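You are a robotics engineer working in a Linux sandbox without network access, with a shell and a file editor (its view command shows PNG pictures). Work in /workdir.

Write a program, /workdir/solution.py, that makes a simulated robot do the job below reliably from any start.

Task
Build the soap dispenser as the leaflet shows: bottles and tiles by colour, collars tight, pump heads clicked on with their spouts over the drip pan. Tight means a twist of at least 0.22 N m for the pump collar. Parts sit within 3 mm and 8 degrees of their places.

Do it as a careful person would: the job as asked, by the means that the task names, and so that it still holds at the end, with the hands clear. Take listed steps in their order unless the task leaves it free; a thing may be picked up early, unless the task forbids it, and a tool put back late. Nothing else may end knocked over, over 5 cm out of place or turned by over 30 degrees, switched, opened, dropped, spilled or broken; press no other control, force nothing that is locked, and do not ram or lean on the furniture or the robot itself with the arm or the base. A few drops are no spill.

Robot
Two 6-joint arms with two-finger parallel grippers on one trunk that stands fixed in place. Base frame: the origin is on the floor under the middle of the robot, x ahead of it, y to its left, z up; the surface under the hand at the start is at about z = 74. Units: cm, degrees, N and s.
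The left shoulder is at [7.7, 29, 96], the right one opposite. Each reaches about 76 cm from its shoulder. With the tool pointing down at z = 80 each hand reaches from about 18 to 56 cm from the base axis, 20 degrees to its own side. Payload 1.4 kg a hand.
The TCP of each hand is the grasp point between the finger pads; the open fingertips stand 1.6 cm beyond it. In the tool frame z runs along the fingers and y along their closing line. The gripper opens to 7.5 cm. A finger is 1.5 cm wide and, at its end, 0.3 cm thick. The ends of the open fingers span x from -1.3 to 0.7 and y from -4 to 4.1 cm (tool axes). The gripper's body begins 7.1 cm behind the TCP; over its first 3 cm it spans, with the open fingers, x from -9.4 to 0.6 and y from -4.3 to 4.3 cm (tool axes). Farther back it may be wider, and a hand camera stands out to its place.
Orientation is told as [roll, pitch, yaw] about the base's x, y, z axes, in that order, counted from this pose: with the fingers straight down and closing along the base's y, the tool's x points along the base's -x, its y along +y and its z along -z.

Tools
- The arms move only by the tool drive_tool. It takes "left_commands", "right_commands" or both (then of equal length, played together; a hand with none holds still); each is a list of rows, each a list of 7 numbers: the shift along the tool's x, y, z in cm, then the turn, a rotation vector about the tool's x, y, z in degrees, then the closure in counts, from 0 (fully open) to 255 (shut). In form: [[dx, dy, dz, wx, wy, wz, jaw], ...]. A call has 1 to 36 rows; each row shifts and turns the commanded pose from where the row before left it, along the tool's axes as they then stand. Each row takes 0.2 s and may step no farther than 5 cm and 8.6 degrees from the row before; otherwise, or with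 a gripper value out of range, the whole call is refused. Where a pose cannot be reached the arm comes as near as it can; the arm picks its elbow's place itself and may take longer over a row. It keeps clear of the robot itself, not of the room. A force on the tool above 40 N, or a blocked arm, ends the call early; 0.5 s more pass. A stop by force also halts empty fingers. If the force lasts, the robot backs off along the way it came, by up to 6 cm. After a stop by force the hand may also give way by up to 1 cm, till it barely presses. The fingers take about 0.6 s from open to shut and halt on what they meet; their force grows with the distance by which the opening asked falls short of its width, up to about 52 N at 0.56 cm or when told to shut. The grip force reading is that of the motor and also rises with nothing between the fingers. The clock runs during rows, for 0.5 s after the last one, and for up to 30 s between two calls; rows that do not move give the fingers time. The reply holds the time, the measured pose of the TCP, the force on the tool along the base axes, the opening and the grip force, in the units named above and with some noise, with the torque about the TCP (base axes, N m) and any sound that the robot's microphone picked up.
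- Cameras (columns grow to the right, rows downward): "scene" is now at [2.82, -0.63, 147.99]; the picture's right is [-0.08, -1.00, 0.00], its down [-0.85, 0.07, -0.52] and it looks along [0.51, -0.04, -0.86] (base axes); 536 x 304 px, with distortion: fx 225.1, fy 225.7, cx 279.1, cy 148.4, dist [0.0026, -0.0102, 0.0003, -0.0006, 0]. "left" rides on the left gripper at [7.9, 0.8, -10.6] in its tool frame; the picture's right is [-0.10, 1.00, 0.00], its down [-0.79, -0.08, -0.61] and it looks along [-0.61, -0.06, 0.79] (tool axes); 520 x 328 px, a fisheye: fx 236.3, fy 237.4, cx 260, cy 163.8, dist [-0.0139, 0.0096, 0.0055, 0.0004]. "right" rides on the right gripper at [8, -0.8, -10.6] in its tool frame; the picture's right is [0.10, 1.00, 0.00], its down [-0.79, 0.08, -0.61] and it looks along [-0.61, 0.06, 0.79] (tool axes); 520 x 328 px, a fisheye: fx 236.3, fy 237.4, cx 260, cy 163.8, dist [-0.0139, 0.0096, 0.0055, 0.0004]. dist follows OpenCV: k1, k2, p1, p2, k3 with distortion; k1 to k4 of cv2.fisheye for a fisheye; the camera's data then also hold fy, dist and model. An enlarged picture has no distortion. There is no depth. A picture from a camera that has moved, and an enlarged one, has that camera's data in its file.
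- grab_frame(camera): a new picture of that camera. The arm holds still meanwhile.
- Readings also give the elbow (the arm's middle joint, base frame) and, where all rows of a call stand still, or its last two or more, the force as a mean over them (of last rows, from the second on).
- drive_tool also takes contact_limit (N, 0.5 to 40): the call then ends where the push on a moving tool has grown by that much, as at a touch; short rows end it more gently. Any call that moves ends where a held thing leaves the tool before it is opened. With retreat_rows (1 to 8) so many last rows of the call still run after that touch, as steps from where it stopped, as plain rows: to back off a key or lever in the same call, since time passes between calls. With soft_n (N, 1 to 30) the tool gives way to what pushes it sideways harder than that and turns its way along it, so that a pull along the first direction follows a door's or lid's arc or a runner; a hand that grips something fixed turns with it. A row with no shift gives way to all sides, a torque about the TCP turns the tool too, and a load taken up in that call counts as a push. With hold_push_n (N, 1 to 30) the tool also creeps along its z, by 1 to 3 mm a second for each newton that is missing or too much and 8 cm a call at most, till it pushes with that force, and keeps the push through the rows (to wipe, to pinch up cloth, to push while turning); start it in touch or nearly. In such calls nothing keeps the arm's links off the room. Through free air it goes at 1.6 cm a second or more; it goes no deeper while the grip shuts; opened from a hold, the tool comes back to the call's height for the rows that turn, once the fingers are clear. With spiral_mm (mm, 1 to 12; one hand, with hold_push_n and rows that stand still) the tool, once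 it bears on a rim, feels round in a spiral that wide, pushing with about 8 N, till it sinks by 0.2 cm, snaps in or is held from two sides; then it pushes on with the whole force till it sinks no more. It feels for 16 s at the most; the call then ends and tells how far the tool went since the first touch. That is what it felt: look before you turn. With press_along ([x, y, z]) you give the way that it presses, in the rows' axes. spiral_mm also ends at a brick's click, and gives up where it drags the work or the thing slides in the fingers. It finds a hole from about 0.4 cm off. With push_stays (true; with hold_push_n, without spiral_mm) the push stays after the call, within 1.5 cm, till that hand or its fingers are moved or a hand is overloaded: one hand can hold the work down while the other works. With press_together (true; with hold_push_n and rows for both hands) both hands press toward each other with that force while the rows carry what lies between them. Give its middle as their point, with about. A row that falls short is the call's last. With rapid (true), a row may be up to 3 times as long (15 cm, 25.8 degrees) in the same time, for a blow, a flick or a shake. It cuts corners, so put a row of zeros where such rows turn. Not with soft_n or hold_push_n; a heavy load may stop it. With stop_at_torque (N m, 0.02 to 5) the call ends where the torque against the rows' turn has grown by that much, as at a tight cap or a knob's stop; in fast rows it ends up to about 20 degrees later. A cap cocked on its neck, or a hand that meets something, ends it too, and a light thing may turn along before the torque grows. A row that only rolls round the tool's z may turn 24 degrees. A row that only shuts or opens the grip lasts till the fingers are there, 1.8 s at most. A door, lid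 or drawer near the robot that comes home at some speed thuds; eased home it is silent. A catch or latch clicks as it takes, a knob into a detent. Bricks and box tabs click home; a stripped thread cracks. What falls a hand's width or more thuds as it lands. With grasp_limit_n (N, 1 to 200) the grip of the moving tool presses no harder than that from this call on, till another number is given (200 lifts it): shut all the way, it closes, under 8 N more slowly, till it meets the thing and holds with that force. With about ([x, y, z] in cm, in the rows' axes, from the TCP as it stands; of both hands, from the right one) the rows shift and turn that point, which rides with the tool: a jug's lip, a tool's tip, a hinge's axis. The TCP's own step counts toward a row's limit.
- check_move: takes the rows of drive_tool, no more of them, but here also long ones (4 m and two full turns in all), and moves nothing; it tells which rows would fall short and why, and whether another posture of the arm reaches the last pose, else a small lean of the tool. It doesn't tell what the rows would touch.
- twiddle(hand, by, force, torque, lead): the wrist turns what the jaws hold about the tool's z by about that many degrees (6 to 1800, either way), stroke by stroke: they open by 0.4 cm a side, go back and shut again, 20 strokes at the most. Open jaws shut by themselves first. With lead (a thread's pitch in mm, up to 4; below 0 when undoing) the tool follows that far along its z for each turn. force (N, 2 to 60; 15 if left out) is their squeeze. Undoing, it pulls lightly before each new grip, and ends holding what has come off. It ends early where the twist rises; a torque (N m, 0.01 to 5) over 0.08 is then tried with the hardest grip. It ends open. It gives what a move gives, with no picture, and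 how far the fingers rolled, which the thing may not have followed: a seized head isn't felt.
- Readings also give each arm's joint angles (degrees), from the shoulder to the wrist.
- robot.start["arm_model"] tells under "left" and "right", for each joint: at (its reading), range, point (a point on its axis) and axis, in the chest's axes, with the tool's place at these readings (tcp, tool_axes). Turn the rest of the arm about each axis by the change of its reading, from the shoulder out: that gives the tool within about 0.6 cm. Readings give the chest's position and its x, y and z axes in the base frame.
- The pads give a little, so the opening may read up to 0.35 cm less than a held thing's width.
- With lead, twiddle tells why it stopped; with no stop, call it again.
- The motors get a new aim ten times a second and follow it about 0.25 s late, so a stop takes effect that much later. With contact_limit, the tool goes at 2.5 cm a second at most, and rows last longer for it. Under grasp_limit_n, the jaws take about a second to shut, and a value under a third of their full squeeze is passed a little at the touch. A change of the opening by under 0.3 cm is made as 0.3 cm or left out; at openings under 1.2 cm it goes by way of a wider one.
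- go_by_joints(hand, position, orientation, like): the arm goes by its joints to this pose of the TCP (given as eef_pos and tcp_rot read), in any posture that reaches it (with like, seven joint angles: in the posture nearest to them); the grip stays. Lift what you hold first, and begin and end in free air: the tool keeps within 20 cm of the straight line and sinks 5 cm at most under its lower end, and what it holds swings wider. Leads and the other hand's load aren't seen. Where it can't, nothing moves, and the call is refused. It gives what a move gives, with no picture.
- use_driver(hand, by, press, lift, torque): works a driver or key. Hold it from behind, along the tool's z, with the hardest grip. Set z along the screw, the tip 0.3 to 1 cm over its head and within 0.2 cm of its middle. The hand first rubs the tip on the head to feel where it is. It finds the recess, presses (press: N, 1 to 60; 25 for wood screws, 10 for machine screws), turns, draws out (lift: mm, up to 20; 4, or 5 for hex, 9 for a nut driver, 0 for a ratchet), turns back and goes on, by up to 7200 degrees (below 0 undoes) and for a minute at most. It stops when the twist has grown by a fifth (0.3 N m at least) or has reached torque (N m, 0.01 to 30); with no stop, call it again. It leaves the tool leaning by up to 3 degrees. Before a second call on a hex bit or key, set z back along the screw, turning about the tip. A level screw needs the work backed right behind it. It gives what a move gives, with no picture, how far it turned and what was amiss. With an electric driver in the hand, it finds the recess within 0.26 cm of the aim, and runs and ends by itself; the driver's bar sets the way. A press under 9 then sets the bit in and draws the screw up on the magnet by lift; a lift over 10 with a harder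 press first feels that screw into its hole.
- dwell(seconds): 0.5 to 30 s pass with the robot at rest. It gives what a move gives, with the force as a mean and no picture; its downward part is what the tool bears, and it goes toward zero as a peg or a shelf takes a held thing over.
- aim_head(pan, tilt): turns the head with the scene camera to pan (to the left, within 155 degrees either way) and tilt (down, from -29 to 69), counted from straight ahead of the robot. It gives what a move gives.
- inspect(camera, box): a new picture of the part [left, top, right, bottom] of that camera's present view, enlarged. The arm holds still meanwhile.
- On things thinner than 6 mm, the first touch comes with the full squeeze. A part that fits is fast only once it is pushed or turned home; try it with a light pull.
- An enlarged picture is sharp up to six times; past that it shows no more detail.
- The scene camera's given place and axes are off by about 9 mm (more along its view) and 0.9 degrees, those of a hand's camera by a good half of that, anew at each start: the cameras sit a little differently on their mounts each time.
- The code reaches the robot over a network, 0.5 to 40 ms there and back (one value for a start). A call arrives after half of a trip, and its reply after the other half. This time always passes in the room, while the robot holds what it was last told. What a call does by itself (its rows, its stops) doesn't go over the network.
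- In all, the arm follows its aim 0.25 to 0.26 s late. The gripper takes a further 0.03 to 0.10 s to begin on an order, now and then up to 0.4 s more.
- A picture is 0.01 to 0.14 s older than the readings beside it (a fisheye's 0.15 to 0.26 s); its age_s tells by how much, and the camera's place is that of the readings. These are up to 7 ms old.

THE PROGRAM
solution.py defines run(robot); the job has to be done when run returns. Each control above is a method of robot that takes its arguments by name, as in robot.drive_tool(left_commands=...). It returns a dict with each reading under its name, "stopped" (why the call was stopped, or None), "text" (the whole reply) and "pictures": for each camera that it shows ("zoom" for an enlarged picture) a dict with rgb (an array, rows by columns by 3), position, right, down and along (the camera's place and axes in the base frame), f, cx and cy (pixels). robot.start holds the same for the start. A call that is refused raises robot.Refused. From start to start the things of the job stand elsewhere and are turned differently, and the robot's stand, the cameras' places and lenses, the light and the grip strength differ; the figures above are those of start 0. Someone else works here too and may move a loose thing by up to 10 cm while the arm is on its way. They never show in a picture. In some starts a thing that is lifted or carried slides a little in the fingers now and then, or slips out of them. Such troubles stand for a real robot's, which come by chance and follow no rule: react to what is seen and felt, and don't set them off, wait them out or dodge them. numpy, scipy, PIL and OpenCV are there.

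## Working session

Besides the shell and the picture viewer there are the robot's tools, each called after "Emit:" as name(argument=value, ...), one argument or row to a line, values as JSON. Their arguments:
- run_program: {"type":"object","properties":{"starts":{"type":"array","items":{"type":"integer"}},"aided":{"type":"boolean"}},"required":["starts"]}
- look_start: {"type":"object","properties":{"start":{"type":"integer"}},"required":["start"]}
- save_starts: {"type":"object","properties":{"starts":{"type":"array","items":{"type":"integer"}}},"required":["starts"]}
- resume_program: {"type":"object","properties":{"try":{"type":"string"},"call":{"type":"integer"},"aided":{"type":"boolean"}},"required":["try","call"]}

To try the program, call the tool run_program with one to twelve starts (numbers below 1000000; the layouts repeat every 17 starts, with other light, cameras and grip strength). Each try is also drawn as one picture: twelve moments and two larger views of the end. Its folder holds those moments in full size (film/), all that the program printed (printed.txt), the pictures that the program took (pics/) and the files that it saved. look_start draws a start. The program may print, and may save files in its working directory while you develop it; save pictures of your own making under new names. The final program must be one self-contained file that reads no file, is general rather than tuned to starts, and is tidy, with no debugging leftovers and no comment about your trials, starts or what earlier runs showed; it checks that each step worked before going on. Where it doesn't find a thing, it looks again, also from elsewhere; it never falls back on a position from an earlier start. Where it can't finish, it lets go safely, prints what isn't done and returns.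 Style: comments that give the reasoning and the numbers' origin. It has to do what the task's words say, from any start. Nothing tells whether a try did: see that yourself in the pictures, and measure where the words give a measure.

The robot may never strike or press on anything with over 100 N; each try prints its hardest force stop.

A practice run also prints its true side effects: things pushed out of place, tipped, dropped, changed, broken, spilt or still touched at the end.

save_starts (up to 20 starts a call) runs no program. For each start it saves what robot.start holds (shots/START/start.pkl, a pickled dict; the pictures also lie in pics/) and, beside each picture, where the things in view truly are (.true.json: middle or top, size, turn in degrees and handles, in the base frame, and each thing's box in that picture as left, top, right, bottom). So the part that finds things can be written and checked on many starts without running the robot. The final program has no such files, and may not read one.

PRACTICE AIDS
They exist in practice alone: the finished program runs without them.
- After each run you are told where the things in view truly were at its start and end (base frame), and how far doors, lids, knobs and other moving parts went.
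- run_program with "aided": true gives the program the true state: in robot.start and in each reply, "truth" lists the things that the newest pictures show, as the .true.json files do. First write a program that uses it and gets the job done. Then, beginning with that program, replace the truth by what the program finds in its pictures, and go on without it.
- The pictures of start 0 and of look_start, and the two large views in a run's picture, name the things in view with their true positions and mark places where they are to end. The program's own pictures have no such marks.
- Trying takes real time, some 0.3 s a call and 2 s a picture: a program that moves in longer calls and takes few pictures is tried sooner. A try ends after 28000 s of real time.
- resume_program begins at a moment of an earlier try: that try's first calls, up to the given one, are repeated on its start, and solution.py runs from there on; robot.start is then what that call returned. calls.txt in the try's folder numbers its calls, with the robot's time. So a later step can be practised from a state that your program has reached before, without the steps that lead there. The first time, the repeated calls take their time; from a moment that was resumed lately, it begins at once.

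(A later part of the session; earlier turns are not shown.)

```bash
cd /workdir && cat src/find.py
```

```text
# ----------------------------------------------------------------------------
# Finding things anywhere on the table
# ----------------------------------------------------------------------------

TABLE_TOP = 74.0  # as the task gives it


def on_level(view, pixels, z):
    """Where the rays through the pixels meet the level z."""
    eye, rays = view.T[:3, 3], view.rays(pixels)
    return eye + rays * ((z - eye[2]) / np.minimum(rays[:, 2:], -1e-3))


def panorama(robot):
    """One large picture of all that the arms can reach, joined from six enlarged ones."""
    whole = View(robot.grab_frame(camera='scene')['pictures']['scene'])
    reach = whole.project(np.array([(x, side * y, TABLE_TOP + z) for side in (1, -1)
                                    for x, y, z in ((16, 56, 0), (78, 50, 12))]))
    low, high = reach.min(0), reach.max(0)
    size = min(((high - low) / (3, 2) / whole.size).max(), 0.3) * whole.size
    low = np.clip((low + high) / 2 - size * (1.5, 1), 0.04 * size, whole.size - size * (3.04, 2.04))
    pieces = []
    for place in itertools.product(range(3), range(2)):
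        box = np.r_[low + size * place - 0.03 * size, low + size * place + 1.03 * size]
        picture = robot.inspect(camera='scene', box=[*map(float, box)])['pictures']['zoom']
        # Each picture has its own exposure; the whole one serves as the measure.
        left, top, right, bottom = box.round().astype(int)
        gain = whole.rgb[top:bottom, left:right].mean((0, 1)) / picture['rgb'].mean((0, 1))
        pieces.append((View(picture), gain))
    focal = np.mean([view.focal for view, _ in pieces])
    origin = np.max([view.centre / view.focal * focal for view, _ in pieces], 0)
    extent = np.max([(view.size - view.centre) / view.focal * focal for view, _ in pieces], 0) + origin
    rgb = np.zeros((*extent.astype(int)[::-1], 3), np.float32)
    for view, gain in pieces:
        scale = focal / view.focal
        cv2.warpAffine(np.float32(view.rgb * gain), np.c_[np.diag(scale), origin - scale * view.centre],
                       rgb.shape[1::-1], rgb, borderMode=cv2.BORDER_TRANSPARENT)
    return View(dict(picture, rgb=rgb.clip(0, 255).astype(np.uint8), f=focal,
                     cx=origin[0] + 0.5, cy=origin[1] + 0.5))


def kit_bodies(kit, order):
    """What is fixed to the mat, with the sockets' dots in the given order of colours."""
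    return [(BASE, kit), (MAT, kit)] + [(DOT[c], kit @ pose((0, y, BASE_TOP))) for c, y in zip(order, SOCKET_Y)]


def place_head(view, kit, order, others=()):
    """Sets the head camera's pose right by the kit; gives the share of the kit's rim that it sees."""
    for errors in ([1.0, 1.0, 1.5, 0.9, 0.9, 1.5], [0.1] * 6):  # the task's 9 mm and 0.9 degrees, and more
        H = lever(kit[:3, 3] - view.T[:3, 3]) @ np.kron(np.eye(2), view.T[:3, :3])
        fit = Fit([view], kit_bodies(kit, order), list(others), pose(kit[:3, 3]), H @ spread(errors) @ H.T)
        note('place_head', fit.delta, fit.support, fit.count, fit=fit)  #DBG
        view.T = inv(fit.motion) @ view.T
    return fit.support if fit.count > 100 else 0.0


def find_kit(view):
    """The kit's pose and its dots' colours from left to right, or None. Sets the view right."""
    hues, dots = tint(view.image)[..., 1:], []
    level = TABLE_TOP + MAT_THICKNESS + BASE_TOP
    for colour, depth in itertools.product(COLOURS, (0.55, 0.3)):  # strong light makes a dot pale
        hue = TINTS[PAINT[colour], 1:]
        like = (hues @ hue > depth * hue @ hue) & (hues @ hue > 0.7 * np.linalg.norm(hue) * np.linalg.norm(hues, axis=2))
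        _, _, stats, middles = cv2.connectedComponentsWithStats(like.astype(np.uint8))
        for p, pixels in zip(on_level(view, middles[1:], level), stats[1:, cv2.CC_STAT_AREA]):
            area = pixels * np.sum((p - view.T[:3, 3]) ** 2) / view.focal.prod()
            if 1.8 < area < 8:  # a dot measures 4.5 square cm
                dots.append((colour, p))
    rows = []
    for row in itertools.permutations(dots, 3):
        order, (left, middle, right) = zip(*row)
        flaw = abs(np.linalg.norm(left - right) - 2 * PITCH) + np.linalg.norm(left + right - 2 * middle)
        if len(set(order)) == 3 and left[1] > right[1] and flaw < 2:
            rows.append((flaw, order, middle, math.degrees(math.atan2(right[0] - left[0], left[1] - right[1]))))
    told = view.T
    for _, order, middle, yaw in sorted(rows, key=lambda row: row[0])[:20]:
        kit, view.T = pose(middle - (0, 0, BASE_TOP), rot([0, 0, yaw])), told
        if place_head(view, kit, order) > 0.55:
            # The kit lies level on the table, which tells the camera's tilt and height. Its other
            # errors cannot be told from the kit's own place, so they stay as the robot gives them.
            back = spin(yaw_of(told @ inv(view.T)))
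            back[:2, 3] = told[:2, 3] - apply(back, view.T[:3, 3])[:2]
            view.T = back @ view.T
            return back @ kit, order
    view.T = told
    return None


def on_mat(kit, points, margin=0.0):
    """Whether points are over the mat, were it wider by margin all round."""
    xy = (points[..., :2] - kit[:2, 3]) @ kit[:2, :2]
    return np.maximum(MAT_LO - xy, xy - MAT_HI).max(-1) <= margin


def ground(kit, points, margin=0.0):
    """The height of the mat or the table at points."""
    return kit[2, 3] - np.where(on_mat(kit, points, margin), 0, MAT_THICKNESS)


def leeway(kit, solids, T):
    """How far a thing at T may be from lying flat (cm and degrees). It can lean where it
    reaches onto the mat, but has its weight beside it, and where it lies on the base's fences."""
    corners = apply(T, np.vstack([s.box for s in solids]))
    feet = corners[corners[:, 2] < corners[:, 2].min() + 2.5]
    leans = on_mat(kit, feet, 0.4).any() and not on_mat(kit, apply(T, solids[0].middle), -0.8)
    leans = leans or feet[:, 2].min() > kit[2, 3] + 1.2
    return (0.4, 8, 8) if leans else (0.05, 0.3, 0.3)


def right_way_up(view, T):
    """A tile's outline does not tell its top from its foot, but its dark name is in the upper half."""
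    def brightness(U):
        face = 0.25 * np.sign(apply(inv(U), view.T[:3, 3])[0])
        name = [(face, y, z) for y in np.linspace(-1.4, 1.4, 30) for z in np.linspace(1.6, 2.2, 5)]
        u, v = view.project(apply(U, name)).round().astype(int).clip(0, view.size - 1).T
        return view.image[v, u].mean()

    return min((T, T @ pose((0, 0, 2.97), rot([180, 0, 0]))), key=brightness)


class Finder:
    """Searches a view for solids that lie on the table or the mat, or else on the base, among the
    edges that known bodies leave unexplained."""
    SECTORS, CELL = 16, 8.0  # edge directions told apart; cm over which a thing looks much the same

    def __init__(self, view, kit, on_base=False):
        self.view, self.kit, self.on_base = view, kit, on_base
        gx, gy = (cv2.Sobel(view.image, cv2.CV_32F, *d) for d in ((1, 0), (0, 1)))
        strongest = (gx ** 2 + gy ** 2).argmax(2)[..., None]
        gx, gy = (np.take_along_axis(g, strongest, 2)[..., 0] for g in (gx, gy))
        v, u = np.nonzero(cv2.Canny(gx.astype(np.int16), gy.astype(np.int16), 14, 24, L2gradient=True))
        across = np.c_[gx[v, u], gy[v, u]] / np.hypot(gx[v, u], gy[v, u])[:, None]
        self.uv, self.across = np.tile(np.c_[u, v], (2, 1)), np.vstack([across, -across])
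        # At half size: where the picture has another colour than the bare mat or table.
        tints = tint(cv2.copyMakeBorder(view.image, 0, 2, 0, 2, cv2.BORDER_REPLICATE)[:view.size[1] + 1:2, :view.size[0] + 1:2])
        pixels = 2.0 * np.indices(tints.shape[:2])[::-1].reshape(2, -1).T
        paint = cast([(MAT, kit)], view.T[:3, 3], view.rays(pixels))[1].reshape(tints.shape[:2])
        self.covered, self.lighter = np.ones(paint.shape, np.float32), np.zeros(paint.shape, bool)
        for bare in (paint == PAINT['mat'], paint == PAINT['table']):
            if bare.any():
                unlike = (tints[bare] - np.median(tints[bare], 0)) / [0.3, 0.05, 0.05]
                self.covered[bare], self.lighter[bare] = np.clip(np.linalg.norm(unlike, axis=1) - 1, 0, 1), unlike[:, 0] > 0.5

    def sector(self, across):
        return np.rint(np.arctan2(across[:, 1], across[:, 0]) * self.SECTORS / (2 * np.pi)).astype(int) % self.SECTORS

    def evidence(self, paint, known):
        """For each edge direction, a half-size picture of where a thing of that paint may end."""
        view = self.view
        inner, beyond = (cast(known, view.T[:3, 3], view.rays(self.uv + k * self.across))[1] for k in (-3, 3))
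        # In front of a known body, only a vivid thing of another colour is surely told from it.
        new = np.isin(inner, [PAINT['mat'], PAINT['table']]) & (inner == beyond)
        new |= (inner != paint) & (list(PAINTS)[paint] in COLOURS or self.on_base)
        maps = np.zeros((self.SECTORS, *(view.size[::-1] // 2 + 1)), np.float32)
        for some in np.array_split(np.nonzero(new)[0], new.sum() // 20000 + 1) if new.any() else ():
            edges = dict(uv=self.uv[some].astype(float), across=self.across[some], beyond=beyond[some],
                         paint=np.full(len(some), paint), crease=np.zeros(len(some), bool))
            marks = np.minimum(edge_marks(view, edges, 1)[0].max(1) / 0.6, 1)
            u, v = (self.uv[some] // 2).T
            for turn, share in ((-1, 0.8), (0, 1), (1, 0.8)):
                np.maximum.at(maps, ((self.sector(edges['across']) + turn) % self.SECTORS, v, u), share * marks)
        return np.array([np.maximum(cv2.dilate(m, np.ones((3, 3))), 0.7 * cv2.dilate(m, np.ones((5, 5)))) for m in maps])

    def guesses(self, maps, solids, rest):
        """Scores and poses in which the solids' outline would lie on unexplained edges."""
        view, limit, busy = self.view, np.array(maps.shape[:0:-1]) - 1, (maps > 0.5).sum(0)
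        shown = [s for s in solids if not s.mute]
        core = np.vstack([s.middle + share * (s.corners[::len(s.corners) // 8] - s.middle)
                          for s in shown if s.paint == shown[0].paint for share in (0.25, 0.6)])
        covered = self.covered * ~(self.lighter & (shown[0].paint == PAINT['dark']))  # the mat's white print is no spout
        lying = up((BASE_TOP + 0.4) * self.on_base) @ rest.pose
        corners = apply(lying, np.vstack([s.box for s in shown]))
        radius, height = np.linalg.norm(corners[:, :2], axis=1).max(), corners[:, 2].max()
        cube = np.array(list(itertools.product((-1, 1), (-1, 1), (0, 1))))
        area = ((-9, 0), (-12, 13)) if self.on_base else ((-25, 24), (-52, 53))
        for x, y in itertools.product(*(np.arange(*ends, self.CELL) for ends in area)):
            p = apply(self.kit, (x, y, 0))
            p[2] = ground(self.kit, p)
            if rest.leaning and len({ground(self.kit, p + 0.8 * self.CELL * d) for d in cube}) == 1:
                continue
            middle = p + (0, 0, height / 2)
            anchor = view.project(middle)
            span = (view.project(middle + cube * (0.55 * self.CELL, 0.55 * self.CELL, 0)) - anchor) // 2
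            low, high = span.min(0).astype(int), span.max(0).astype(int)
            box = view.project(p + cube * (radius, radius, height)) // 2
            (left, top), (right, bottom) = np.clip([box.min(0) + low, box.max(0) + high], 0, limit).astype(int)
            if not view.shows(anchor, -20) or busy[top:bottom, left:right].sum() < 8 * np.ptp(box, axis=0).sum():
                continue
            shifts = np.mgrid[low[0]:high[0] + 2:2, low[1]:high[1] + 2:2].reshape(2, -1).T
            poses = [pose(p) @ spin(yaw) @ lying for yaw in rest.yaws(min(15, 40 / radius))]  # 7 mm at the rim
            scores = np.zeros((len(poses), len(shifts)))
            for score, T in zip(scores, poses):
                edges = outline(view, [(solids, T)], [(rest.stand, T)], gap=max(4, 1.2 * radius), whole=True)
                if len(edges['uv']) >= 10:
                    (u, v), (i, j) = (np.clip((pixels // 2).astype(int) + shifts[:, None], 0, limit).T
                                      for pixels in (edges['uv'], view.project(apply(T, core))))
                    outward = edges['across'] * np.where(edges['paint'] == PAINT['other'], -1, 1)[:, None]  # holes
                    score += maps[self.sector(outward)[:, None], v, u].mean(0) * np.minimum(covered[j, i].mean(0) / 0.6, 1)
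            places = on_level(view, anchor + 2 * shifts, self.kit[2, 3] + height / 2)
            while scores.max() > 0.35:
                k, n = np.unravel_index(scores.argmax(), scores.shape)
                # What has its middle at the mat's very edge still stands on the mat.
                there = on_level(view, anchor + 2 * shifts[n], ground(self.kit, places[n], 0.5) + height / 2)[0]
                yield scores[k, n], pose(there - middle) @ poses[k]
                scores[:, np.linalg.norm(places - places[n], axis=1) < max(radius, 2.3)] = 0

    def find(self, solids, rests, known, most=1):
        """The poses of up to so many such things, each with the one of the rests that it lies in."""
        middles, maps = np.array([s.middle for s in solids]), self.evidence(solids[0].paint, known)
        guesses = [(score, T, rest) for rest in rests for score, T in self.guesses(maps, solids, rest)
                   if clearance(apply(T, middles)[None], known)[0] > -0.1
                   and (not rest.leaning or leeway(self.kit, solids, T)[1] > 1)]
        # The leaflet's pictures look like things that would lie hidden behind it.
        guesses = (guess for guess in sorted(guesses, key=lambda guess: -guess[0])
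                   if len(outline(self.view, [(solids, guess[1])], known)['uv']))
        fits = []
        for score, T, rest in itertools.islice(guesses, 3 + 4 * most):
            if any(apart(T, U)[0] < 0.5 and rank > 0.55 for rank, U, _ in fits):
                continue
            loose = leeway(self.kit, solids, T)
            for spreads in ([0.6, 0.6, *loose, 12], [0.2, 0.2, *loose, 4]):
                fit = Fit([self.view], [(solids + rest.stand, T)], known, pose(apply(T, middles[0])), spread(spreads), small=True)
                T = fit.motion @ T
            note('guess', score, T[:3, 3], yaw_of(T), fit.support, fit.weakest, fit.score, fit.count)  #DBG
            if fit.support > 0.5 and fit.support * score > 0.4 and fit.weakest > 0.2 and fit.count >= 12:
                fits.append((fit.score * score ** 2 * min(1, 0.4 + fit.weakest), T, rest))
        found = []
        for _, T, rest in sorted(fits, key=lambda fit: -fit[0]):
            if len(found) < most and clearance(apply(T, middles)[None], [(solids, U) for U, _ in found])[0] > 0.2:
                found.append((T, rest))
        return found
```

```bash
cd /workdir && cat src/hand.py
```

```text
# ----------------------------------------------------------------------------
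# One arm with its gripper and camera
# ----------------------------------------------------------------------------

class Trouble(Exception):
    """A step did not go as meant."""


class Slipped(Trouble):
    """A part has left the fingers."""


# The readings miss the hand's true pose by up to a centimetre and several degrees. A Kalman filter
# learns the causes from what the hand's camera sees. Its state, six numbers each: the joints' zero
# errors, their sag under the arm's weight, half their play, a rest that changes from place to place
# (all in degrees), and the pose of the arm's foot in the frame in which the kit was first seen.
ZERO, SAG, PLAY, REST, FOOT = (slice(6 * k, 6 * k + 6) for k in range(5))
USUAL_ERRORS = np.r_[np.zeros(6), 0, -0.3, -0.3, -1.1, -2.6, 0, 0.2, 0.12, 0.12, 0.12, 0.22, 0.38, np.zeros(12)]
REST_SPREAD = np.array([0.17, 0.17, 0.22, 0.35, 0.35, 0.4])
ERROR_SPREAD = np.r_[0.8, 0.8, 1.2, 2.2, 2.5, 3.2, 0.01, 1, 1, 0.6, 1.3, 0.01,
                     0.1, 0.08, 0.08, 0.08, 0.12, 0.2, REST_SPREAD, 1.1, 1.2, 0.4, 0.2, 0.2, 0.8]
FULL_OPENING = 7.5


def counts(opening):
    return int(round(255 * (1 - min(opening / FULL_OPENING, 1))))


class Hand:
    def __init__(self, robot, name):
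        start = robot.start
        self.robot, self.name, self.side = robot, name, 1 if name == 'left' else -1
        self.chain = Chain(start['arm_model'][name],
                           pose(start['chest position'], np.array(start['chest axes']).T))
        self.errors, self.cov = USUAL_ERRORS.copy(), spread(ERROR_SPREAD)
        self.motors = np.array(start[name + '_joint angles'], float)[Chain.JOINTS]
        self.slack = np.zeros(6)  # where each joint stands in its play, from -1 to 1
        self.jaw, self.heard = 0, ''
        self.mishaps = []  # poses in which something went wrong; later plans shun them
        # While it holds a part: that part, its pose in the tool's frame as gripped and as last
        # seen, and the opening that it was gripped at.
        self.held = self.grip = self.hold = self.gripped = None
        self.take(start)
        self.aim, self.lead = self.motors, self.slack  # the same two, as last commanded
        self.mount = inv(self.reading) @ View(start['pictures'][name]).T

    # -- where the hand is

    def take(self, reply, by_way_of=()):
        """Takes in the readings after a move that went through the given motor angles."""
        self.reply = reply
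        self.reading = pose(reply[self.name + '_eef_pos'], rpy(*reply[self.name + '_tcp_rot']) @ DOWN)
        self.width = reply[self.name + '_width']
        self.force = np.array(reply.get(self.name + '_mean force', reply[self.name + '_contact_force']))
        self.torque = np.array(reply[self.name + '_moment'])
        self.heard += str(reply.get('heard', ''))
        before = self.motors
        now = self.chain.ik(self.reading, np.array(reply[self.name + '_joint angles'], float)[Chain.JOINTS])[0]
        for q in (*by_way_of, now):
            self.slack = np.clip(self.slack + (q - self.motors) / self.play, -1, 1)
            self.motors = q
        # The rest fades over some 25 degrees of joint travel; a little of it is new at each move.
        fade = np.ones(len(self.errors))
        fade[REST] = math.exp(-0.015 - np.linalg.norm(now - before) / 25)
        self.errors *= fade
        self.cov = self.cov * np.outer(fade, fade) + np.diag((1 - fade ** 2) * ERROR_SPREAD ** 2)

    @property
    def play(self):
        return np.maximum(self.errors[PLAY], 0.02)

    def levers(self, q):
        """The leverage of the hand's weight on each joint, as a share of the most it can be."""
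        T, points, axes = self.chain.frames(q)
        weight = (T @ [-4.4, 0, -12, 1])[..., None, :3]
        weight = weight + np.array([0.5, 0.5, 0.5, 0, 0, 0])[:, None] * (points[..., 3:4, :] - weight)
        return np.cross(axes, weight - points)[..., 2] / [30, 30, 25, 10, 10, 5]

    def bias(self, q):
        return self.errors[ZERO] + self.errors[REST] + self.errors[SAG] * self.levers(q)

    @property
    def joints(self):
        """The joints' true angles."""
        return self.motors + self.bias(self.motors) - self.play * self.slack

    @property
    def aimed(self):
        """The joints' true angles if they followed their command exactly."""
        return self.aim + self.bias(self.aim) - self.play * self.lead

    def poses(self, joints):
        return twist(self.errors[FOOT]) @ self.chain.fk(joints)

    @property
    def pose(self):
        return self.poses(self.joints)

    @property
    def lag(self):
        """How much higher the tool is than it was told to be."""
        return (self.pose - self.poses(self.aimed))[2, 3]

    def solve(self, T, near=None):
        """Joint angles for true poses, and how much room they leave (below 0: out of reach).

        Room is the least distance from a joint's stop. The robot refuses to fold the elbow past 146
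        degrees. At 14 it is straight and could flip over, so it counts as stopped at 25, which costs
        2 mm of reach; there, a centimetre of spare reach counts as 10 degrees."""
        low, high = self.chain.range.T + self.errors[ZERO] + [[1.5], [-1.5]]
        low[2] = 25 + self.errors[ZERO][2]
        q, miss = self.chain.ik(inv(twist(self.errors[FOOT])) @ T, near, (low, high))
        motors = q - self.bias(q)
        room = np.minimum(motors - self.chain.range[:, 0], self.chain.range[:, 1] - motors)
        room[..., 2] = np.minimum(148 - motors[..., 2], 0.02 * (motors[..., 2] - 14) ** 2)
        return q, np.where(miss < 0.02, room.min(-1).clip(0), -miss)

    def points(self, width):
        """Points all over the hand at that opening (tool frame), to keep off other things."""
        return np.vstack([finger_skin(width), BODY_SKIN, apply(self.mount, CAMERA.points)])

    def plate_gap(self, q):
        """How far the hand keeps from the robot's own plate, both truly and as the robot reckons it."""
        points = np.vstack([finger_skin(6)[::8], PALM[0].points[::8], WRIST[2].points, apply(self.mount, CAMERA.points)])
        T = self.chain.fk(np.array([q, q - self.bias(q)]))
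        return PLATE[0].distance(points @ T[..., :3, :3].swapaxes(-1, -2) + T[..., None, :3, 3]).min((0, -1))

    def wrist_gap(self, q, bodies):
        """How far the wrist's two motors and the forearm's end keep from the bodies. They fit into balls of 4 cm radius."""
        _, points, axes = self.chain.frames(q)
        elbow, inner, outer = points[:, 2], points[:, 3], points[:, 4] - 2.5 * axes[:, 4]
        middles = np.stack([0.8 * inner + 0.2 * elbow, inner, (inner + outer) / 2, outer], 1)
        return clearance(apply(twist(self.errors[FOOT]), middles), bodies, 6.5) - 4

    def bodies(self, T):
        """The gripper as bodies, for the tool at T."""
        return [(finger, T @ pose((0, side * self.width / 2, 0))) for side, finger in zip((1, -1), FINGERS)
                ] + [(PALM, T)]

    # -- moving

    def drive(self, path, still=1, trim=0.0, **options):
        """Drives through the true joint angles of path, a row each, then stands for some rows.

        Each joint is led across its play where it turns round. The robot makes up for most of
        its last miss by itself; trim is a further share of it (of 5 mm and 0.8 degrees at the most),
        for moves in free air."""
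        for first in range(0, max(len(path), 1), 30):
            stretch = path[first:first + 30]
            joints, slack, motors = self.aimed, self.lead, []
            share = trim / max(1, *np.divide(apart(self.reading, self.chain.fk(self.aim)), (0.5, 0.8)))
            origin = self.aim + share * (self.motors - self.aim) * (len(stretch) > 0)
            for q in stretch:
                moves = np.abs(q - joints) > np.where((q - joints) * slack > 0, 0, 0.04)
                joints, slack = np.where(moves, q, joints), np.where(moves, np.sign(q - joints), slack)
                motors.append(joints - self.bias(joints - self.errors[ZERO]) + self.play * slack)
            stations = self.chain.fk(np.array([origin, *motors]))
            steps = [*untwist(inv(stations[:-1]) @ stations[1:])]
            steps += [np.zeros(6)] * (still if first + 30 >= len(path) else 0)
            try:
                reply = self.robot.drive_tool(**{self.name + '_commands': [
                    [*map(float, step), self.jaw] for step in steps]}, **options)
            except self.robot.Refused as why:
                raise Trouble(f'a move was refused ({why})')
            whole = not reply['stopped'] and not any('as far as the arm can' in key for key in reply)
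            self.take(reply, motors[:-1] if whole else ())
            self.aim, self.lead = ([origin, *motors][-1], slack) if whole else (self.motors, self.slack)
            trace(self, stations[-1], len(steps), options)  #DBG
            if self.held and self.width < 0.45 * self.gripped:
                raise Slipped(f'the {self.held.name} slipped out of the fingers')
            if not whole:
                return False
        return True

    def glide(self, path, trim):
        """Drives along a path that should be free. Friction alone leaves the tool less than a centimetre too high."""
        whole = self.drive(path, still=2, trim=trim)
        if whole and apart(self.pose, self.poses(self.aimed))[0] > 1 and np.linalg.norm(self.force) < 5:
            # So far off with nothing pushing: the robot has taken up its command anew from where it stood.
            self.aim, self.lead = self.motors, self.slack
            whole = self.move(self.poses(path[-1]), 1.0, still=2)
        if not whole or self.lag > 1.2:
            raise Trouble('something holds the arm up')

    def line(self, T, pace=2.5):
        """Joint angles along the straight way to T, about pace cm or twice as many degrees apart."""
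        start = self.poses(self.aimed)
        distance, angle = apart(start, T)
        count = max(1, math.ceil(max(distance, angle / 2) / pace))
        path, room = self.solve(np.array([between(start, T, k / count) for k in range(1, count + 1)]),
                                np.tile(self.joints, (count, 1)))
        if room.min() < -1:
            raise Trouble('a pose is out of reach')
        return path

    def move(self, T, pace=2.5, **options):
        return self.drive(self.line(T, pace), **options)

    def lift(self, height, pace=1.0, still=2, **options):
        """Moves straight up (or down) from where the hand is aimed."""
        return self.move(up(height) @ self.poses(self.aimed), pace, still=still, **options)

    def turn(self, T, angle, sink=0.0, **options):
        """Turns about the upright through the tool's pads at T by angle, and ends sink lower than T."""
        axis = pose(apply(T, PAD))
        start = self.poses(self.aimed)
        first, drop = yaw_of(start @ inv(T)), (T - start)[2, 3]
        first += 360 * round((angle - first) / 360)
        shares = np.linspace(0, 1, int(abs(angle - first) / 7) + 2)[1:]
        poses = [up(-drop - min(4 * share, 1) * (sink - drop)) @ axis @ spin(first + share * (angle - first)) @ inv(axis) @ T
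                 for share in shares]
        path = [self.joints]
        for goal in poses:
            path.append(self.solve(goal, path[-1])[0])
        return self.drive(path[1:], **options)

    def approach(self, T):
        """Comes down to T from 1.2 cm above with a run-up in every joint, so that friction and
        play always stand the same way, and as they will on the way farther down."""
        path = self.line(up(1.2) @ T)
        down = self.solve(np.array([up(h) @ T for h in (1.2, 0.7, 0.3, 0)]), np.tile(path[-1], (4, 1)))[0]
        travel = down[0] - down[-1]
        run_up = np.maximum([0.6, 0.6, 0.6, 0.8, 1.0, 1.5] - np.abs(travel), 0) * np.where(travel > -0.02, 1, -1)
        trim = 0.45 if apart(self.pose, T)[0] < 1 else 0.15  # at the same place, half of a miss would come again
        self.glide([*path[:-1], *(down + np.outer([1, 0.5, 0.15, 0], run_up))], trim)

    def set_jaws(self, opening, **options):
        self.jaw = counts(opening)
        self.drive([], still=2, **options)

    # -- looking

    def look(self, at=None, size=0.0):
        """A picture, and an enlarged one of the ball of that size round the point at."""
        T = self.pose @ self.mount
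        views = [View(self.robot.grab_frame(camera=self.name)['pictures'][self.name], T)]
        if at is not None:
            middle = views[0].project(at)
            half = np.clip(views[0].focal[0] * size / np.linalg.norm(at - T[:3, 3]), 45, 130)
            low = np.clip(middle - half, 0, views[0].size - 2 * half)
            box = [*map(float, low), *map(float, low + 2 * half)]
            views.append(View(self.robot.inspect(camera=self.name, box=box)['pictures']['zoom'], T))
        return views

    def calibrate(self):
        """Finds where the camera sits on the hand from the fingers' outlines at two openings."""
        views, bodies = [], []
        for opening in (2.0, 6.0):
            self.set_jaws(opening)
            self.drive([], still=2)
            views.append(self.look(apply(self.pose, (0, 0, -1)), 4.4)[1])
            bodies.append(self.bodies(np.eye(4)))
        # The task gives the camera's error as some 5 mm and half a degree.
        cov = spread([0.5, 0.5, 0.5, 0.35, 0.35, 0.35])
        for view, fingers in [*zip(views, bodies)]:
            view.T = self.mount
            fit = Fit([view], fingers, [], self.mount, cov)
            note('calibrate', self.name, fit.delta, fit.support, fit=fit)  #DBG
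            if fit.support > 0.5:
                self.mount, cov = inv(fit.motion) @ self.mount, fit.cov + spread([0.01] * 6)

    def effects(self):
        """How each of the errors shifts and turns the tool (base axes)."""
        T, J = self.chain.jacobian(self.joints)
        return np.hstack([J, J * self.levers(self.motors), -J * self.slack, J, lever(T[:3, 3])])

    def doubt(self, point):
        """The covariance of the hand's pose, as a motion about that point."""
        H = lever(point - self.pose[:3, 3]) @ self.effects()
        return H @ self.cov @ H.T

    def locate(self, views, known, others, learn=True):
        """Finds the tool's true pose from the known bodies in the views, and sets the views right.

        Under a load the arm gives in ways that say nothing of its errors: then learn is False."""
        T, H = self.pose, self.effects()
        for more in (0 if learn else 2, 12):  # a second try allows for a larger error
            cov = self.cov.copy()
            cov[REST, REST] += more * spread(REST_SPREAD)
            prior = H @ cov @ H.T + spread([0.01] * 3 + [0.04] * 3)
            fit = self.sight = Fit(views, known, others, pose(T[:3, 3]), prior)
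            note('locate', self.name, -fit.delta, 'sd', np.sqrt(np.diag(prior))[:3], np.sqrt(np.diag(fit.cov))[:3], round(fit.support, 2), fit.count, fit=fit)  #DBG
            if fit.support > 0.6:
                break
        if fit.support < 0.45 or fit.count < 25:
            return None
        T = inv(fit.motion) @ T
        if learn:
            gain = cov @ H.T @ inv(prior)
            self.errors -= gain @ fit.delta
            self.cov = cov - gain @ (prior - fit.cov) @ gain.T
            self.errors[FOOT] = untwist(T @ inv(self.chain.fk(self.joints)))  # what the linear step left
        for view in views:
            view.T = T @ self.mount
        return T
```

```bash
cd /workdir && cat src/job.py
```

```text
# ----------------------------------------------------------------------------
# The workplace: what stands where, and the ways between
# ----------------------------------------------------------------------------

class Plan:
    """A hand, its pose in the part's frame, the part's width there, the part's pose at the end and
    as it is held to go in, how far it goes down into that place, and whether that is its seat or
    only a stop on the way."""

    def __init__(self, hand, grasp, width, goal, held_at, entry, final, cost):
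        self.hand, self.grasp, self.width = hand, grasp, width
        self.goal, self.held_at, self.entry, self.final, self.cost = goal, held_at, entry, final, cost
        self.fitted = entry > 0.3  # else it is only set down


def tilt_of(T):
    return np.degrees(np.arccos(np.clip(-T[..., 2, 2], -1, 1)))


class Workplace:
    PARKING = (27, 47, 101)  # for the left hand: beside the work and out of the head camera's way

    def __init__(self, robot):
        self.robot = robot
        self.hands = [Hand(robot, 'left'), Hand(robot, 'right')]
        self.kit = self.order = self.rack = None
        self.ghosts = []  # where a lost part seemed to lie, but did not
        self.errand = None  # the hand that travelled last, and where to
        self.scenery = []  # bodies that are known well enough to take bearings from
        self.clutter = [(PLATE, np.eye(4))]  # bodies that are only in the way
        # Those that hide the most come first, as they are looked for in this order.
        self.parts = [*(Part(BOTTLES, c) for c in COLOURS), Part(YOKES), Part(PANS), *(Part(TILES, c) for c in COLOURS),
                      *(Part(kind) for kind in (INSERTS, HEADS, COLLARS) for _ in SOCKET_Y)]

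    def bodies(self, but=None):
        return self.scenery + self.clutter + [p.body for p in self.parts if p is not but and p.T is not None]

    def nearer_hand(self, T):
        return self.hands[int(T[1, 3] < 0)]

    def haunted(self, T):
        return any(apart(T, ghost)[0] < 1.5 for ghost in self.ghosts)

    def sunk(self, part, T):
        """How deep the part would reach into the mat or the table, were it to lie at T."""
        points = apply(T, part.points)
        return (ground(self.kit, points, -0.4) - points[:, 2]).max()

    # -- planning

    def rate(self, hand, poses, widths, rise, bodies):
        """A cost for working at each of the tool poses and coming down to it from rise higher up
        (inf where the arm cannot, or the hand would touch something)."""
        widths = np.broadcast_to(widths, poses.shape[:-2])
        costs = np.full(widths.shape, np.inf)
        upright = tilt_of(poses) < 62
        if not upright.any():
            return costs
        # A round part offers the same pose many times over.
        _, first, again = np.unique(np.c_[poses[upright].reshape(-1, 16), widths[upright]].round(3) + 0.0,
                                    axis=0, return_index=True, return_inverse=True)
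        poses, widths = poses[upright][first], widths[upright][first]
        cost, room, fit = np.full(len(poses), np.inf), np.full(len(poses), np.inf), np.arange(len(poses))
        for height in (0, rise):
            if len(fit):
                q, there = hand.solve(up(height) @ poses[fit])
                near = (there > 3.5) & (poses[fit, 0, 3] < 36)  # a gap of a centimetre counts as 10 degrees
                there[near] = np.minimum(there[near], 10 * hand.plate_gap(q[near]) - 1)
                room[fit] = np.min([room[fit], there, 10 * hand.wrist_gap(q, bodies) + 2], 0)
                fit = fit[room[fit] > 3.5]
        for width in np.unique(widths[fit]):
            alike = fit[widths[fit] == width]
            for some in np.array_split(alike, len(alike) // 200 + 1):
                points = hand.points(width) @ poses[some, :3, :3].swapaxes(1, 2) + poses[some, None, :3, 3]
                gap = np.min([clearance(points + (0, 0, height), bodies, 1.0) for height in (0, 1.5, 4)], 0)
                cost[some] = np.where(gap > 0.05, 4 * (1 - gap) ** 2 + np.maximum(16 - room[some], 0) ** 2 / 40, np.inf)
        for T in hand.mishaps:
            miss = untwist(inv(T) @ poses)
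            cost += 8 * np.exp(-((poses - T)[:, :2, 3] ** 2).sum(1) / 5 ** 2 - (miss[:, 3:] ** 2).sum(1) / 20 ** 2)
        costs[upright] = (cost + 0.7 * (tilt_of(poses) / 30) ** 2 + 10 * poses[:, 2, 1] ** 2)[again.ravel()]
        return costs

    def rate_grasps(self, hand, part, T, bodies):
        """The cost of each of the part's grasps, were it to lie at T among those bodies."""
        kind = part.kind
        if self.sunk(part, T) > -0.35:  # an error of sight, which the hand shares
            T = up(self.sunk(part, T)) @ T
        cost = self.rate(hand, T @ kind.grasps, kind.widths + part.gape, max(part.draw + 2, 4), bodies + [(part.solids, T)])
        if kind is BOTTLES:  # it is heavy enough to swivel between the pads if taken beside its middle
            cost += np.linalg.norm(((T @ kind.grasps @ [*PAD, 1])[:, :3] - apply(T, (0, 0, 4.4)))[:, :2], axis=1)
        return cost

    def plan(self, part, seat, entry, stops=()):
        """The first leg of the best way to bring the part to its seat, or None. On the way it may
        be set down twice, at any of the stops (pose, entry), and be taken again by either hand."""
        kind, places = part.kind, [*stops, (seat, entry)]
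        leans, turns = np.array(list(itertools.product(kind.leans, part.turns))).T
        goals = np.array([[T @ pose(R=rpy(0, -lean, 0)) @ spin(turn) for lean, turn in zip(leans, turns)] for T, _ in places])
        rise = max(e for _, e in places) + 2
        taking, placing = [], []  # hand, place, (turn,) grasp
        for hand in self.hands:
            there = np.vstack([self.rate(hand, some[:, :, None] @ kind.grasps, kind.widths + 0.8, rise, self.bodies(part))
                               for some in np.array_split(goals, len(goals) // 8 + 1)])  # in batches, to save memory
            here = self.rate_grasps(hand, part, part.T, self.bodies(part))
            taking.append(np.vstack([here, there[:-1, 0]]) + kind.reluctance + 3)
            placing.append(there + leans[:, None])
        taking, placing = np.array(taking), np.array(placing)
        arriving = placing.min(2)
        legs = np.array([(leaving[:, None] + arriving).min((0, 2)) for leaving in taking.swapaxes(0, 1)])
        onward = np.r_[np.full(len(stops), np.inf), 0]  # from each place to the seat
        for _ in range(2):
            onward[:-1] = (legs[1:] + onward).min(1)
        total = taking[:, None, None, 0] + placing + onward[:, None, None]
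        h, place, turn, g = np.unravel_index(total.argmin(), total.shape)
        if np.isfinite(total.min()):
            return Plan(self.hands[h], kind.grasps[g], kind.widths[g], places[place][0] @ spin(turns[turn]),
                        goals[place, turn], places[place][1], place == len(stops), total.min())
        return None

    def free_places(self, part, count):
        """So many poses in which the part could be set down on the open mat, spread at random."""
        rests = [rest for rest in part.kind.rests + part.kind.tumbles if not rest.stand and not rest.leaning
                 and abs(apply(rest.pose, part.points)[:, 2].min()) < 0.1]
        if lean_of(part.T) < 30:  # what stands the right way up stays so
            rests = [rest for rest in rests if lean_of(rest.pose) < 30]
        others = [body for body in self.bodies(part) if body[0] is not MAT]
        rng, places = np.random.default_rng(count), []
        for _ in range(40 * count if rests else 0):
            x, y = rng.uniform(np.add(MAT_LO, 3), np.subtract(MAT_HI, 3))
            T = self.kit @ pose((x, y, 0)) @ spin(rng.uniform(0, 360)) @ rests[len(places) % len(rests)].pose
            # The robot's own plate would hide a thing that lay nearer than 24 cm from its head camera.
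            points = apply(T, part.points)
            if T[0, 3] > 24 and on_mat(self.kit, points, -0.4).all() and clearance(points[None], others)[0] > 1.6:
                places.append((T, 0.3))
            if len(places) == count:
                break
        return places

    # -- moving

    def travel(self, hand, T):
        """Goes to T: straight up, across by the joints, and straight down, as low as is clear."""
        self.errand = hand, T
        start, (goal, room) = hand.aimed, hand.solve(T)
        if room < -0.7:
            raise Trouble('a pose is out of reach')
        ends = hand.poses(np.array([start, goal]))
        points = hand.points(hand.width)
        if hand.held:
            points = np.vstack([points, apply(hand.hold, hand.held.points)])
        bodies, routes = self.bodies(hand.held), []
        for rise in (0, 2, 5, 8, 12, 16, 21):
            legs = []
            for q, end in zip((start, goal), ends):
                height = ends[:, 2, 3].max() + rise - end[2, 3] if rise else 0
                count = math.ceil(height / 1.5)
                legs.append([q])
                for k in range(1, count + 1):
                    higher, room = hand.solve(up(height * k / count) @ end, legs[-1][-1])
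                    if room < 0:  # out of reach as it stands: raise the shoulder and let the tool tip up
                        higher = legs[-1][-1] - [0, 1.6, 0, 0, 0, 0]
                    legs[-1].append(higher)
            count = math.ceil(np.abs(legs[0][-1] - legs[1][-1]).max() / 2) + 1
            path = np.array([*legs[0][:-1], *np.linspace(legs[0][-1], legs[1][-1], count + 1), *legs[1][-2::-1]])
            poses = hand.poses(path)
            gap = clearance(points @ poses[:, :3, :3].swapaxes(1, 2) + poses[:, None, :3, 3], bodies, 2.5)
            gap = np.minimum(gap, hand.wrist_gap(path, bodies))
            # Near its ends the way can be no freer than they are.
            away = np.linalg.norm(poses[:, None, :2, 3] - ends[:, :2, 3], axis=2) + 0.1 * np.abs(path[:, None, 5] - path[[0, -1], 5])
            wanted = np.minimum((gap[[0, -1]] - 0.3 + 0.4 * away).min(1), 2.4)
            routes.append(((gap - wanted).min(), path, poses))
            if routes[-1][0] >= 0:
                break
        lack, path, poses = max(routes, key=lambda route: route[0])
        note('travel', hand.name, T[:3, 3], 'rise', rise, 'lack', lack)  #DBG
        # Rows of up to 3.5 cm or 7 degrees (17 cm a second), shorter at both ends.
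        steps = np.maximum(*(np.linalg.norm(part, axis=1) / most for part, most in
                             zip(np.split(untwist(inv(poses[:-1]) @ poses[1:]), 2, axis=1), (3.5, 7))))
        along = np.r_[0, np.cumsum(steps + 1e-6)]
        count = math.ceil(along[-1]) + 2
        pace = np.minimum(np.minimum(np.arange(count) + 1, count - np.arange(count)) / 3, 1)
        marks = np.cumsum(pace) * along[-1] / pace.sum()
        hand.glide(np.array([np.interp(marks, along, angles) for angles in path.T]).T, 0.2)

    def park(self, *hands):
        for hand in hands:
            T = tool(np.multiply(self.PARKING, (1, hand.side, 1)), 0, 5)
            if apart(hand.pose, T)[0] > 4:
                self.travel(hand, T)

    def use(self, hand):
        """Gets the other arm out of this hand's way."""
        self.park(*(other for other in self.hands if other is not hand))

    def hover(self, hand, at, height, yaw):
        """Points the fingers at a place from that much higher up, about at that yaw, if the arm can."""
        choices = list(itertools.product((0, -15, 15, -30, 30, -50, 50), (-20, -10, 0, 10, 20, 30, 40)))
        poses = np.array([tool(at, yaw + more, tilt) @ up(-height / math.cos(math.radians(tilt))) for more, tilt in choices])
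        cost = self.rate(hand, poses, hand.width, 0, self.bodies()) + [(more / 20) ** 2 for more, _ in choices]
        cost += 10 * ((poses @ hand.mount)[:, 0, 3] < min(PLATE[0].box[-1, 0], 40 - at[0]))  # the plate hides what is near
        if np.isfinite(cost.min()):
            self.use(hand)
            self.travel(hand, poses[cost.argmin()])
        return np.isfinite(cost.min())

    # -- looking

    def survey(self, hand, at=None, size=0.0, learn=True):
        """Takes pictures and finds the hand's pose from what stands firm. Gives the views."""
        views = hand.look(at, size)
        if hand.held:
            hand.held.T = hand.pose @ hand.hold
        known = self.scenery + [p.body for p in self.parts if p.built]
        loose = [p.body for p in self.parts if not p.built and p.T is not None]
        hand.locate(views, known, self.clutter + loose + hand.bodies(hand.pose), learn)
        return views

    def fit(self, hand, part, views, T, pivot, prior):
        others = self.bodies(part) + hand.bodies(views[0].T @ inv(hand.mount))
        fit = Fit(views, [(part.solids, T)], others, pivot, prior, small=True)
        note('fit', part.name, fit.delta, np.sqrt(np.diag(fit.cov)), 'sup', fit.support, fit.weakest, 'score', fit.score, fit.count, fit=fit)  #DBG
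        return fit

    def measure(self, hand, part, near, far):
        """Looks for the part where it is thought to be, and tells whether it is there. near is
        the likely error (cm and degrees); a place within far has to fit clearly better."""
        views = self.survey(hand, apply(part.T, part.middle), part.size)
        pivot = apply(part.T, (0, 0, part.middle[2]))
        near, far = (self.fit(hand, part, views, part.T, pose(pivot), spread(sigma) + hand.doubt(pivot))
                     for sigma in (near, far))
        fit = max(near, far, key=lambda fit: fit.score + fit.support + min(fit.weakest, 0.6) / 2 + 0.15 * (fit is near))
        if near.shown < 25:  # it is hidden from here, so nothing speaks against its place
            return True
        # Its own shadow can hide half of a dark part's rim. A long part's sides also fit where it is not.
        found = fit.support > 0.42 and fit.count >= 15 and fit.weakest >= {PANS: 0.4, YOKES: 0.1}.get(part.kind, 0)
        if found:
            part.T = fit.motion @ part.T
        return found

    def look_over(self, view, hands=(), on_base=False):
        """Searches a view for whatever has not been found yet."""
        finder = Finder(view, self.kit, on_base)
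        arms = [body for hand in hands for body in hand.bodies(view.T @ inv(hand.mount))]
        if not any(solids is LEAFLET for solids, _ in self.clutter):
            self.clutter += [(LEAFLET, T) for T, _ in finder.find(LEAFLET, [Rest(60)], self.bodies() + arms)]
        if self.rack is None:
            for self.rack, _ in finder.find(RACK, [Rest(180)], self.bodies() + arms):
                self.scenery.append((RACK, self.rack))
                for part, y in zip((p for p in self.parts if p.kind is INSERTS), RACK_HOLES):
                    part.T = self.rack @ pose((0, y, RACK_TOP))  # each is measured before it is taken
        for name in dict.fromkeys(p.name for p in self.parts if p.T is None):
            lost = [p for p in self.parts if p.name == name and p.T is None]
            kind, solids = lost[0].kind, lost[0].solids
            rests = kind.rests + kind.tumbles * any(p.last is not None for p in lost)
            found = [(T, rest) for T, rest in finder.find(solids, rests, self.bodies() + arms, len(lost) + len(self.ghosts))
                     if not self.haunted(T)]
            for part, (T, rest) in zip(lost, found):
                if rest.stand and part.last is None:
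                    self.clutter.append((rest.stand, T))
                if kind is TILES and part.last is not None:
                    T, part.turns = right_way_up(view, T), (0, 180)  # both its faces bear the name
                part.T = T
                part.doubtful = (part.fallen and not rest.stand and kind not in (PANS, YOKES) or
                                 kind in (COLLARS, HEADS) and (part.last is not None or leeway(self.kit, solids, T)[1] > 1))
                note('FOUND', part.name, T[:3, 3], yaw_of(T), lean_of(T))  #DBG

    def study(self, part):
        """Finds out how a part lies that may lean or have tumbled, which one view from afar leaves
        open. It is fitted to two close views, from many first guesses that cover about the same spot."""
        hand, at = self.nearer_hand(part.T), apply(part.T, part.middle)
        views = [self.survey(hand, at, 1.3 * part.size)[1] for yaw in (-45, 45) if self.hover(hand, at, 12, yaw)]
        middles, fits = np.array([s.middle for s in part.solids]), []
        guesses = [pose(at, R) @ pose(-at) @ part.T for R in (np.eye(3), *Rotation.random(3000, 0).as_matrix())]
        for T in [T for T in guesses if np.abs(apply(T, middles) - apply(part.T, middles)).max() < 1.3][:150 * bool(views)]:
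            for shift, turn in ((0.6, 12), (0.3, 6)):
                fit = Fit(views, [(part.solids, T)], self.bodies(part), pose(at), spread([shift] * 3 + [turn] * 3), small=True, tries=800)
                T = fit.motion @ T
            fits.append((fit.score + fit.support + 0.1 * (not fits), fit.support, T))
            _S.append((fit.score + fit.support, fit, T))  #DBG
        part.doubtful = False
        if fits:
            _, support, T = max(fits, key=lambda fit: fit[0])
            note('STUDIED', part.name, support, T[:3, 3], yaw_of(T), lean_of(T), fit=max(_S[-len(fits):], key=lambda s: s[0])[1])  #DBG
            T = up(max(0.0, self.sunk(part, T))) @ T
            if support > 0.35:
                part.T = right_way_up(views[0], T) if part.kind is TILES else T
            else:
                self.miss(part)

    def miss(self, part):
        """Notes that the part is not where it seemed to be."""
        if part.last is not None:
            self.ghosts.append(part.T)
        part.last, part.T = part.T, None

    def settled(self, done):
        """Takes a close look at what is in doubt, and tells whether the search is done."""
        for part in self.parts:
            if part.doubtful:
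                self.study(part)
        return done()

    def find_kit(self):
        """Finds the kit and all that can be seen of its parts with the head camera."""
        self.park(*self.hands)
        for pan, tilt in ((0, 60), (15, 52), (-15, 52), (0, 68)):
            self.robot.aim_head(pan=pan, tilt=tilt)
            view = panorama(self.robot)
            found = find_kit(view)
            if found:
                self.kit, self.order = found
                self.scenery = kit_bodies(*found)
                self.look_over(view)
                return
        raise Trouble('the base with its three dots is not to be seen')

    def take_bearings(self, hand):
        """Learns the errors of a hand's camera and arm from its fingers and from the base, seen from three sides."""
        hand.calibrate()
        seen = 0
        for yaw in (-20, -60, 15, -40, 0, 35):
            if seen < 3 and self.hover(hand, apply(self.kit, (-3, 4 * hand.side, 0)), 19, yaw * hand.side):
                self.survey(hand)
                seen += hand.sight.support > 0.6
        if not seen:
            raise Trouble(f"the {hand.name} hand's camera does not find the base")

    def search(self, done):
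        """Looks for what is missing until done() is true: with the head, then with the hands from place to place."""
        self.park(*self.hands)
        view = panorama(self.robot)
        place_head(view, self.kit, self.order, self.bodies()[len(self.scenery):])
        self.look_over(view)
        self.search_by_hand(done)
        for hand in self.hands:  # it may have fallen onto the base
            at = apply(self.kit, (-5, 3 * hand.side, BASE_TOP))
            if not self.settled(done) and any(p.T is None and p.fallen for p in self.parts) and self.hover(hand, at, 20, -20 * hand.side):
                self.look_over(self.survey(hand, at, 18)[1], [hand], on_base=True)
        self.settled(done)

    def search_by_hand(self, done):
        wanted = [p.kind for p in self.parts if p.T is None]
        sides = (1, -1) if set(wanted) & {TILES, PANS, BOTTLES, YOKES} else (-1, 1)  # parts are laid out by kind
        places = [p.last[:3, 3] for p in self.parts if p.T is None and p.last is not None]
        places += [apply(self.kit, (x, side * y, 0)) for side in sides
                   for x, y in ((-19, 30), (0, 28), (-19, 8), (12, 40), (-10, 46), (-28, 40))]
        for x, y, _ in places:
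            hand, at = self.hands[int(y < self.kit[1, 3])], np.array([max(x, 22), y, self.kit[2, 3]])
            if not self.settled(done) and self.hover(hand, at, 24, 0):
                for view in self.survey(hand, at, 18)[::-1]:
                    self.look_over(view, [hand])
```

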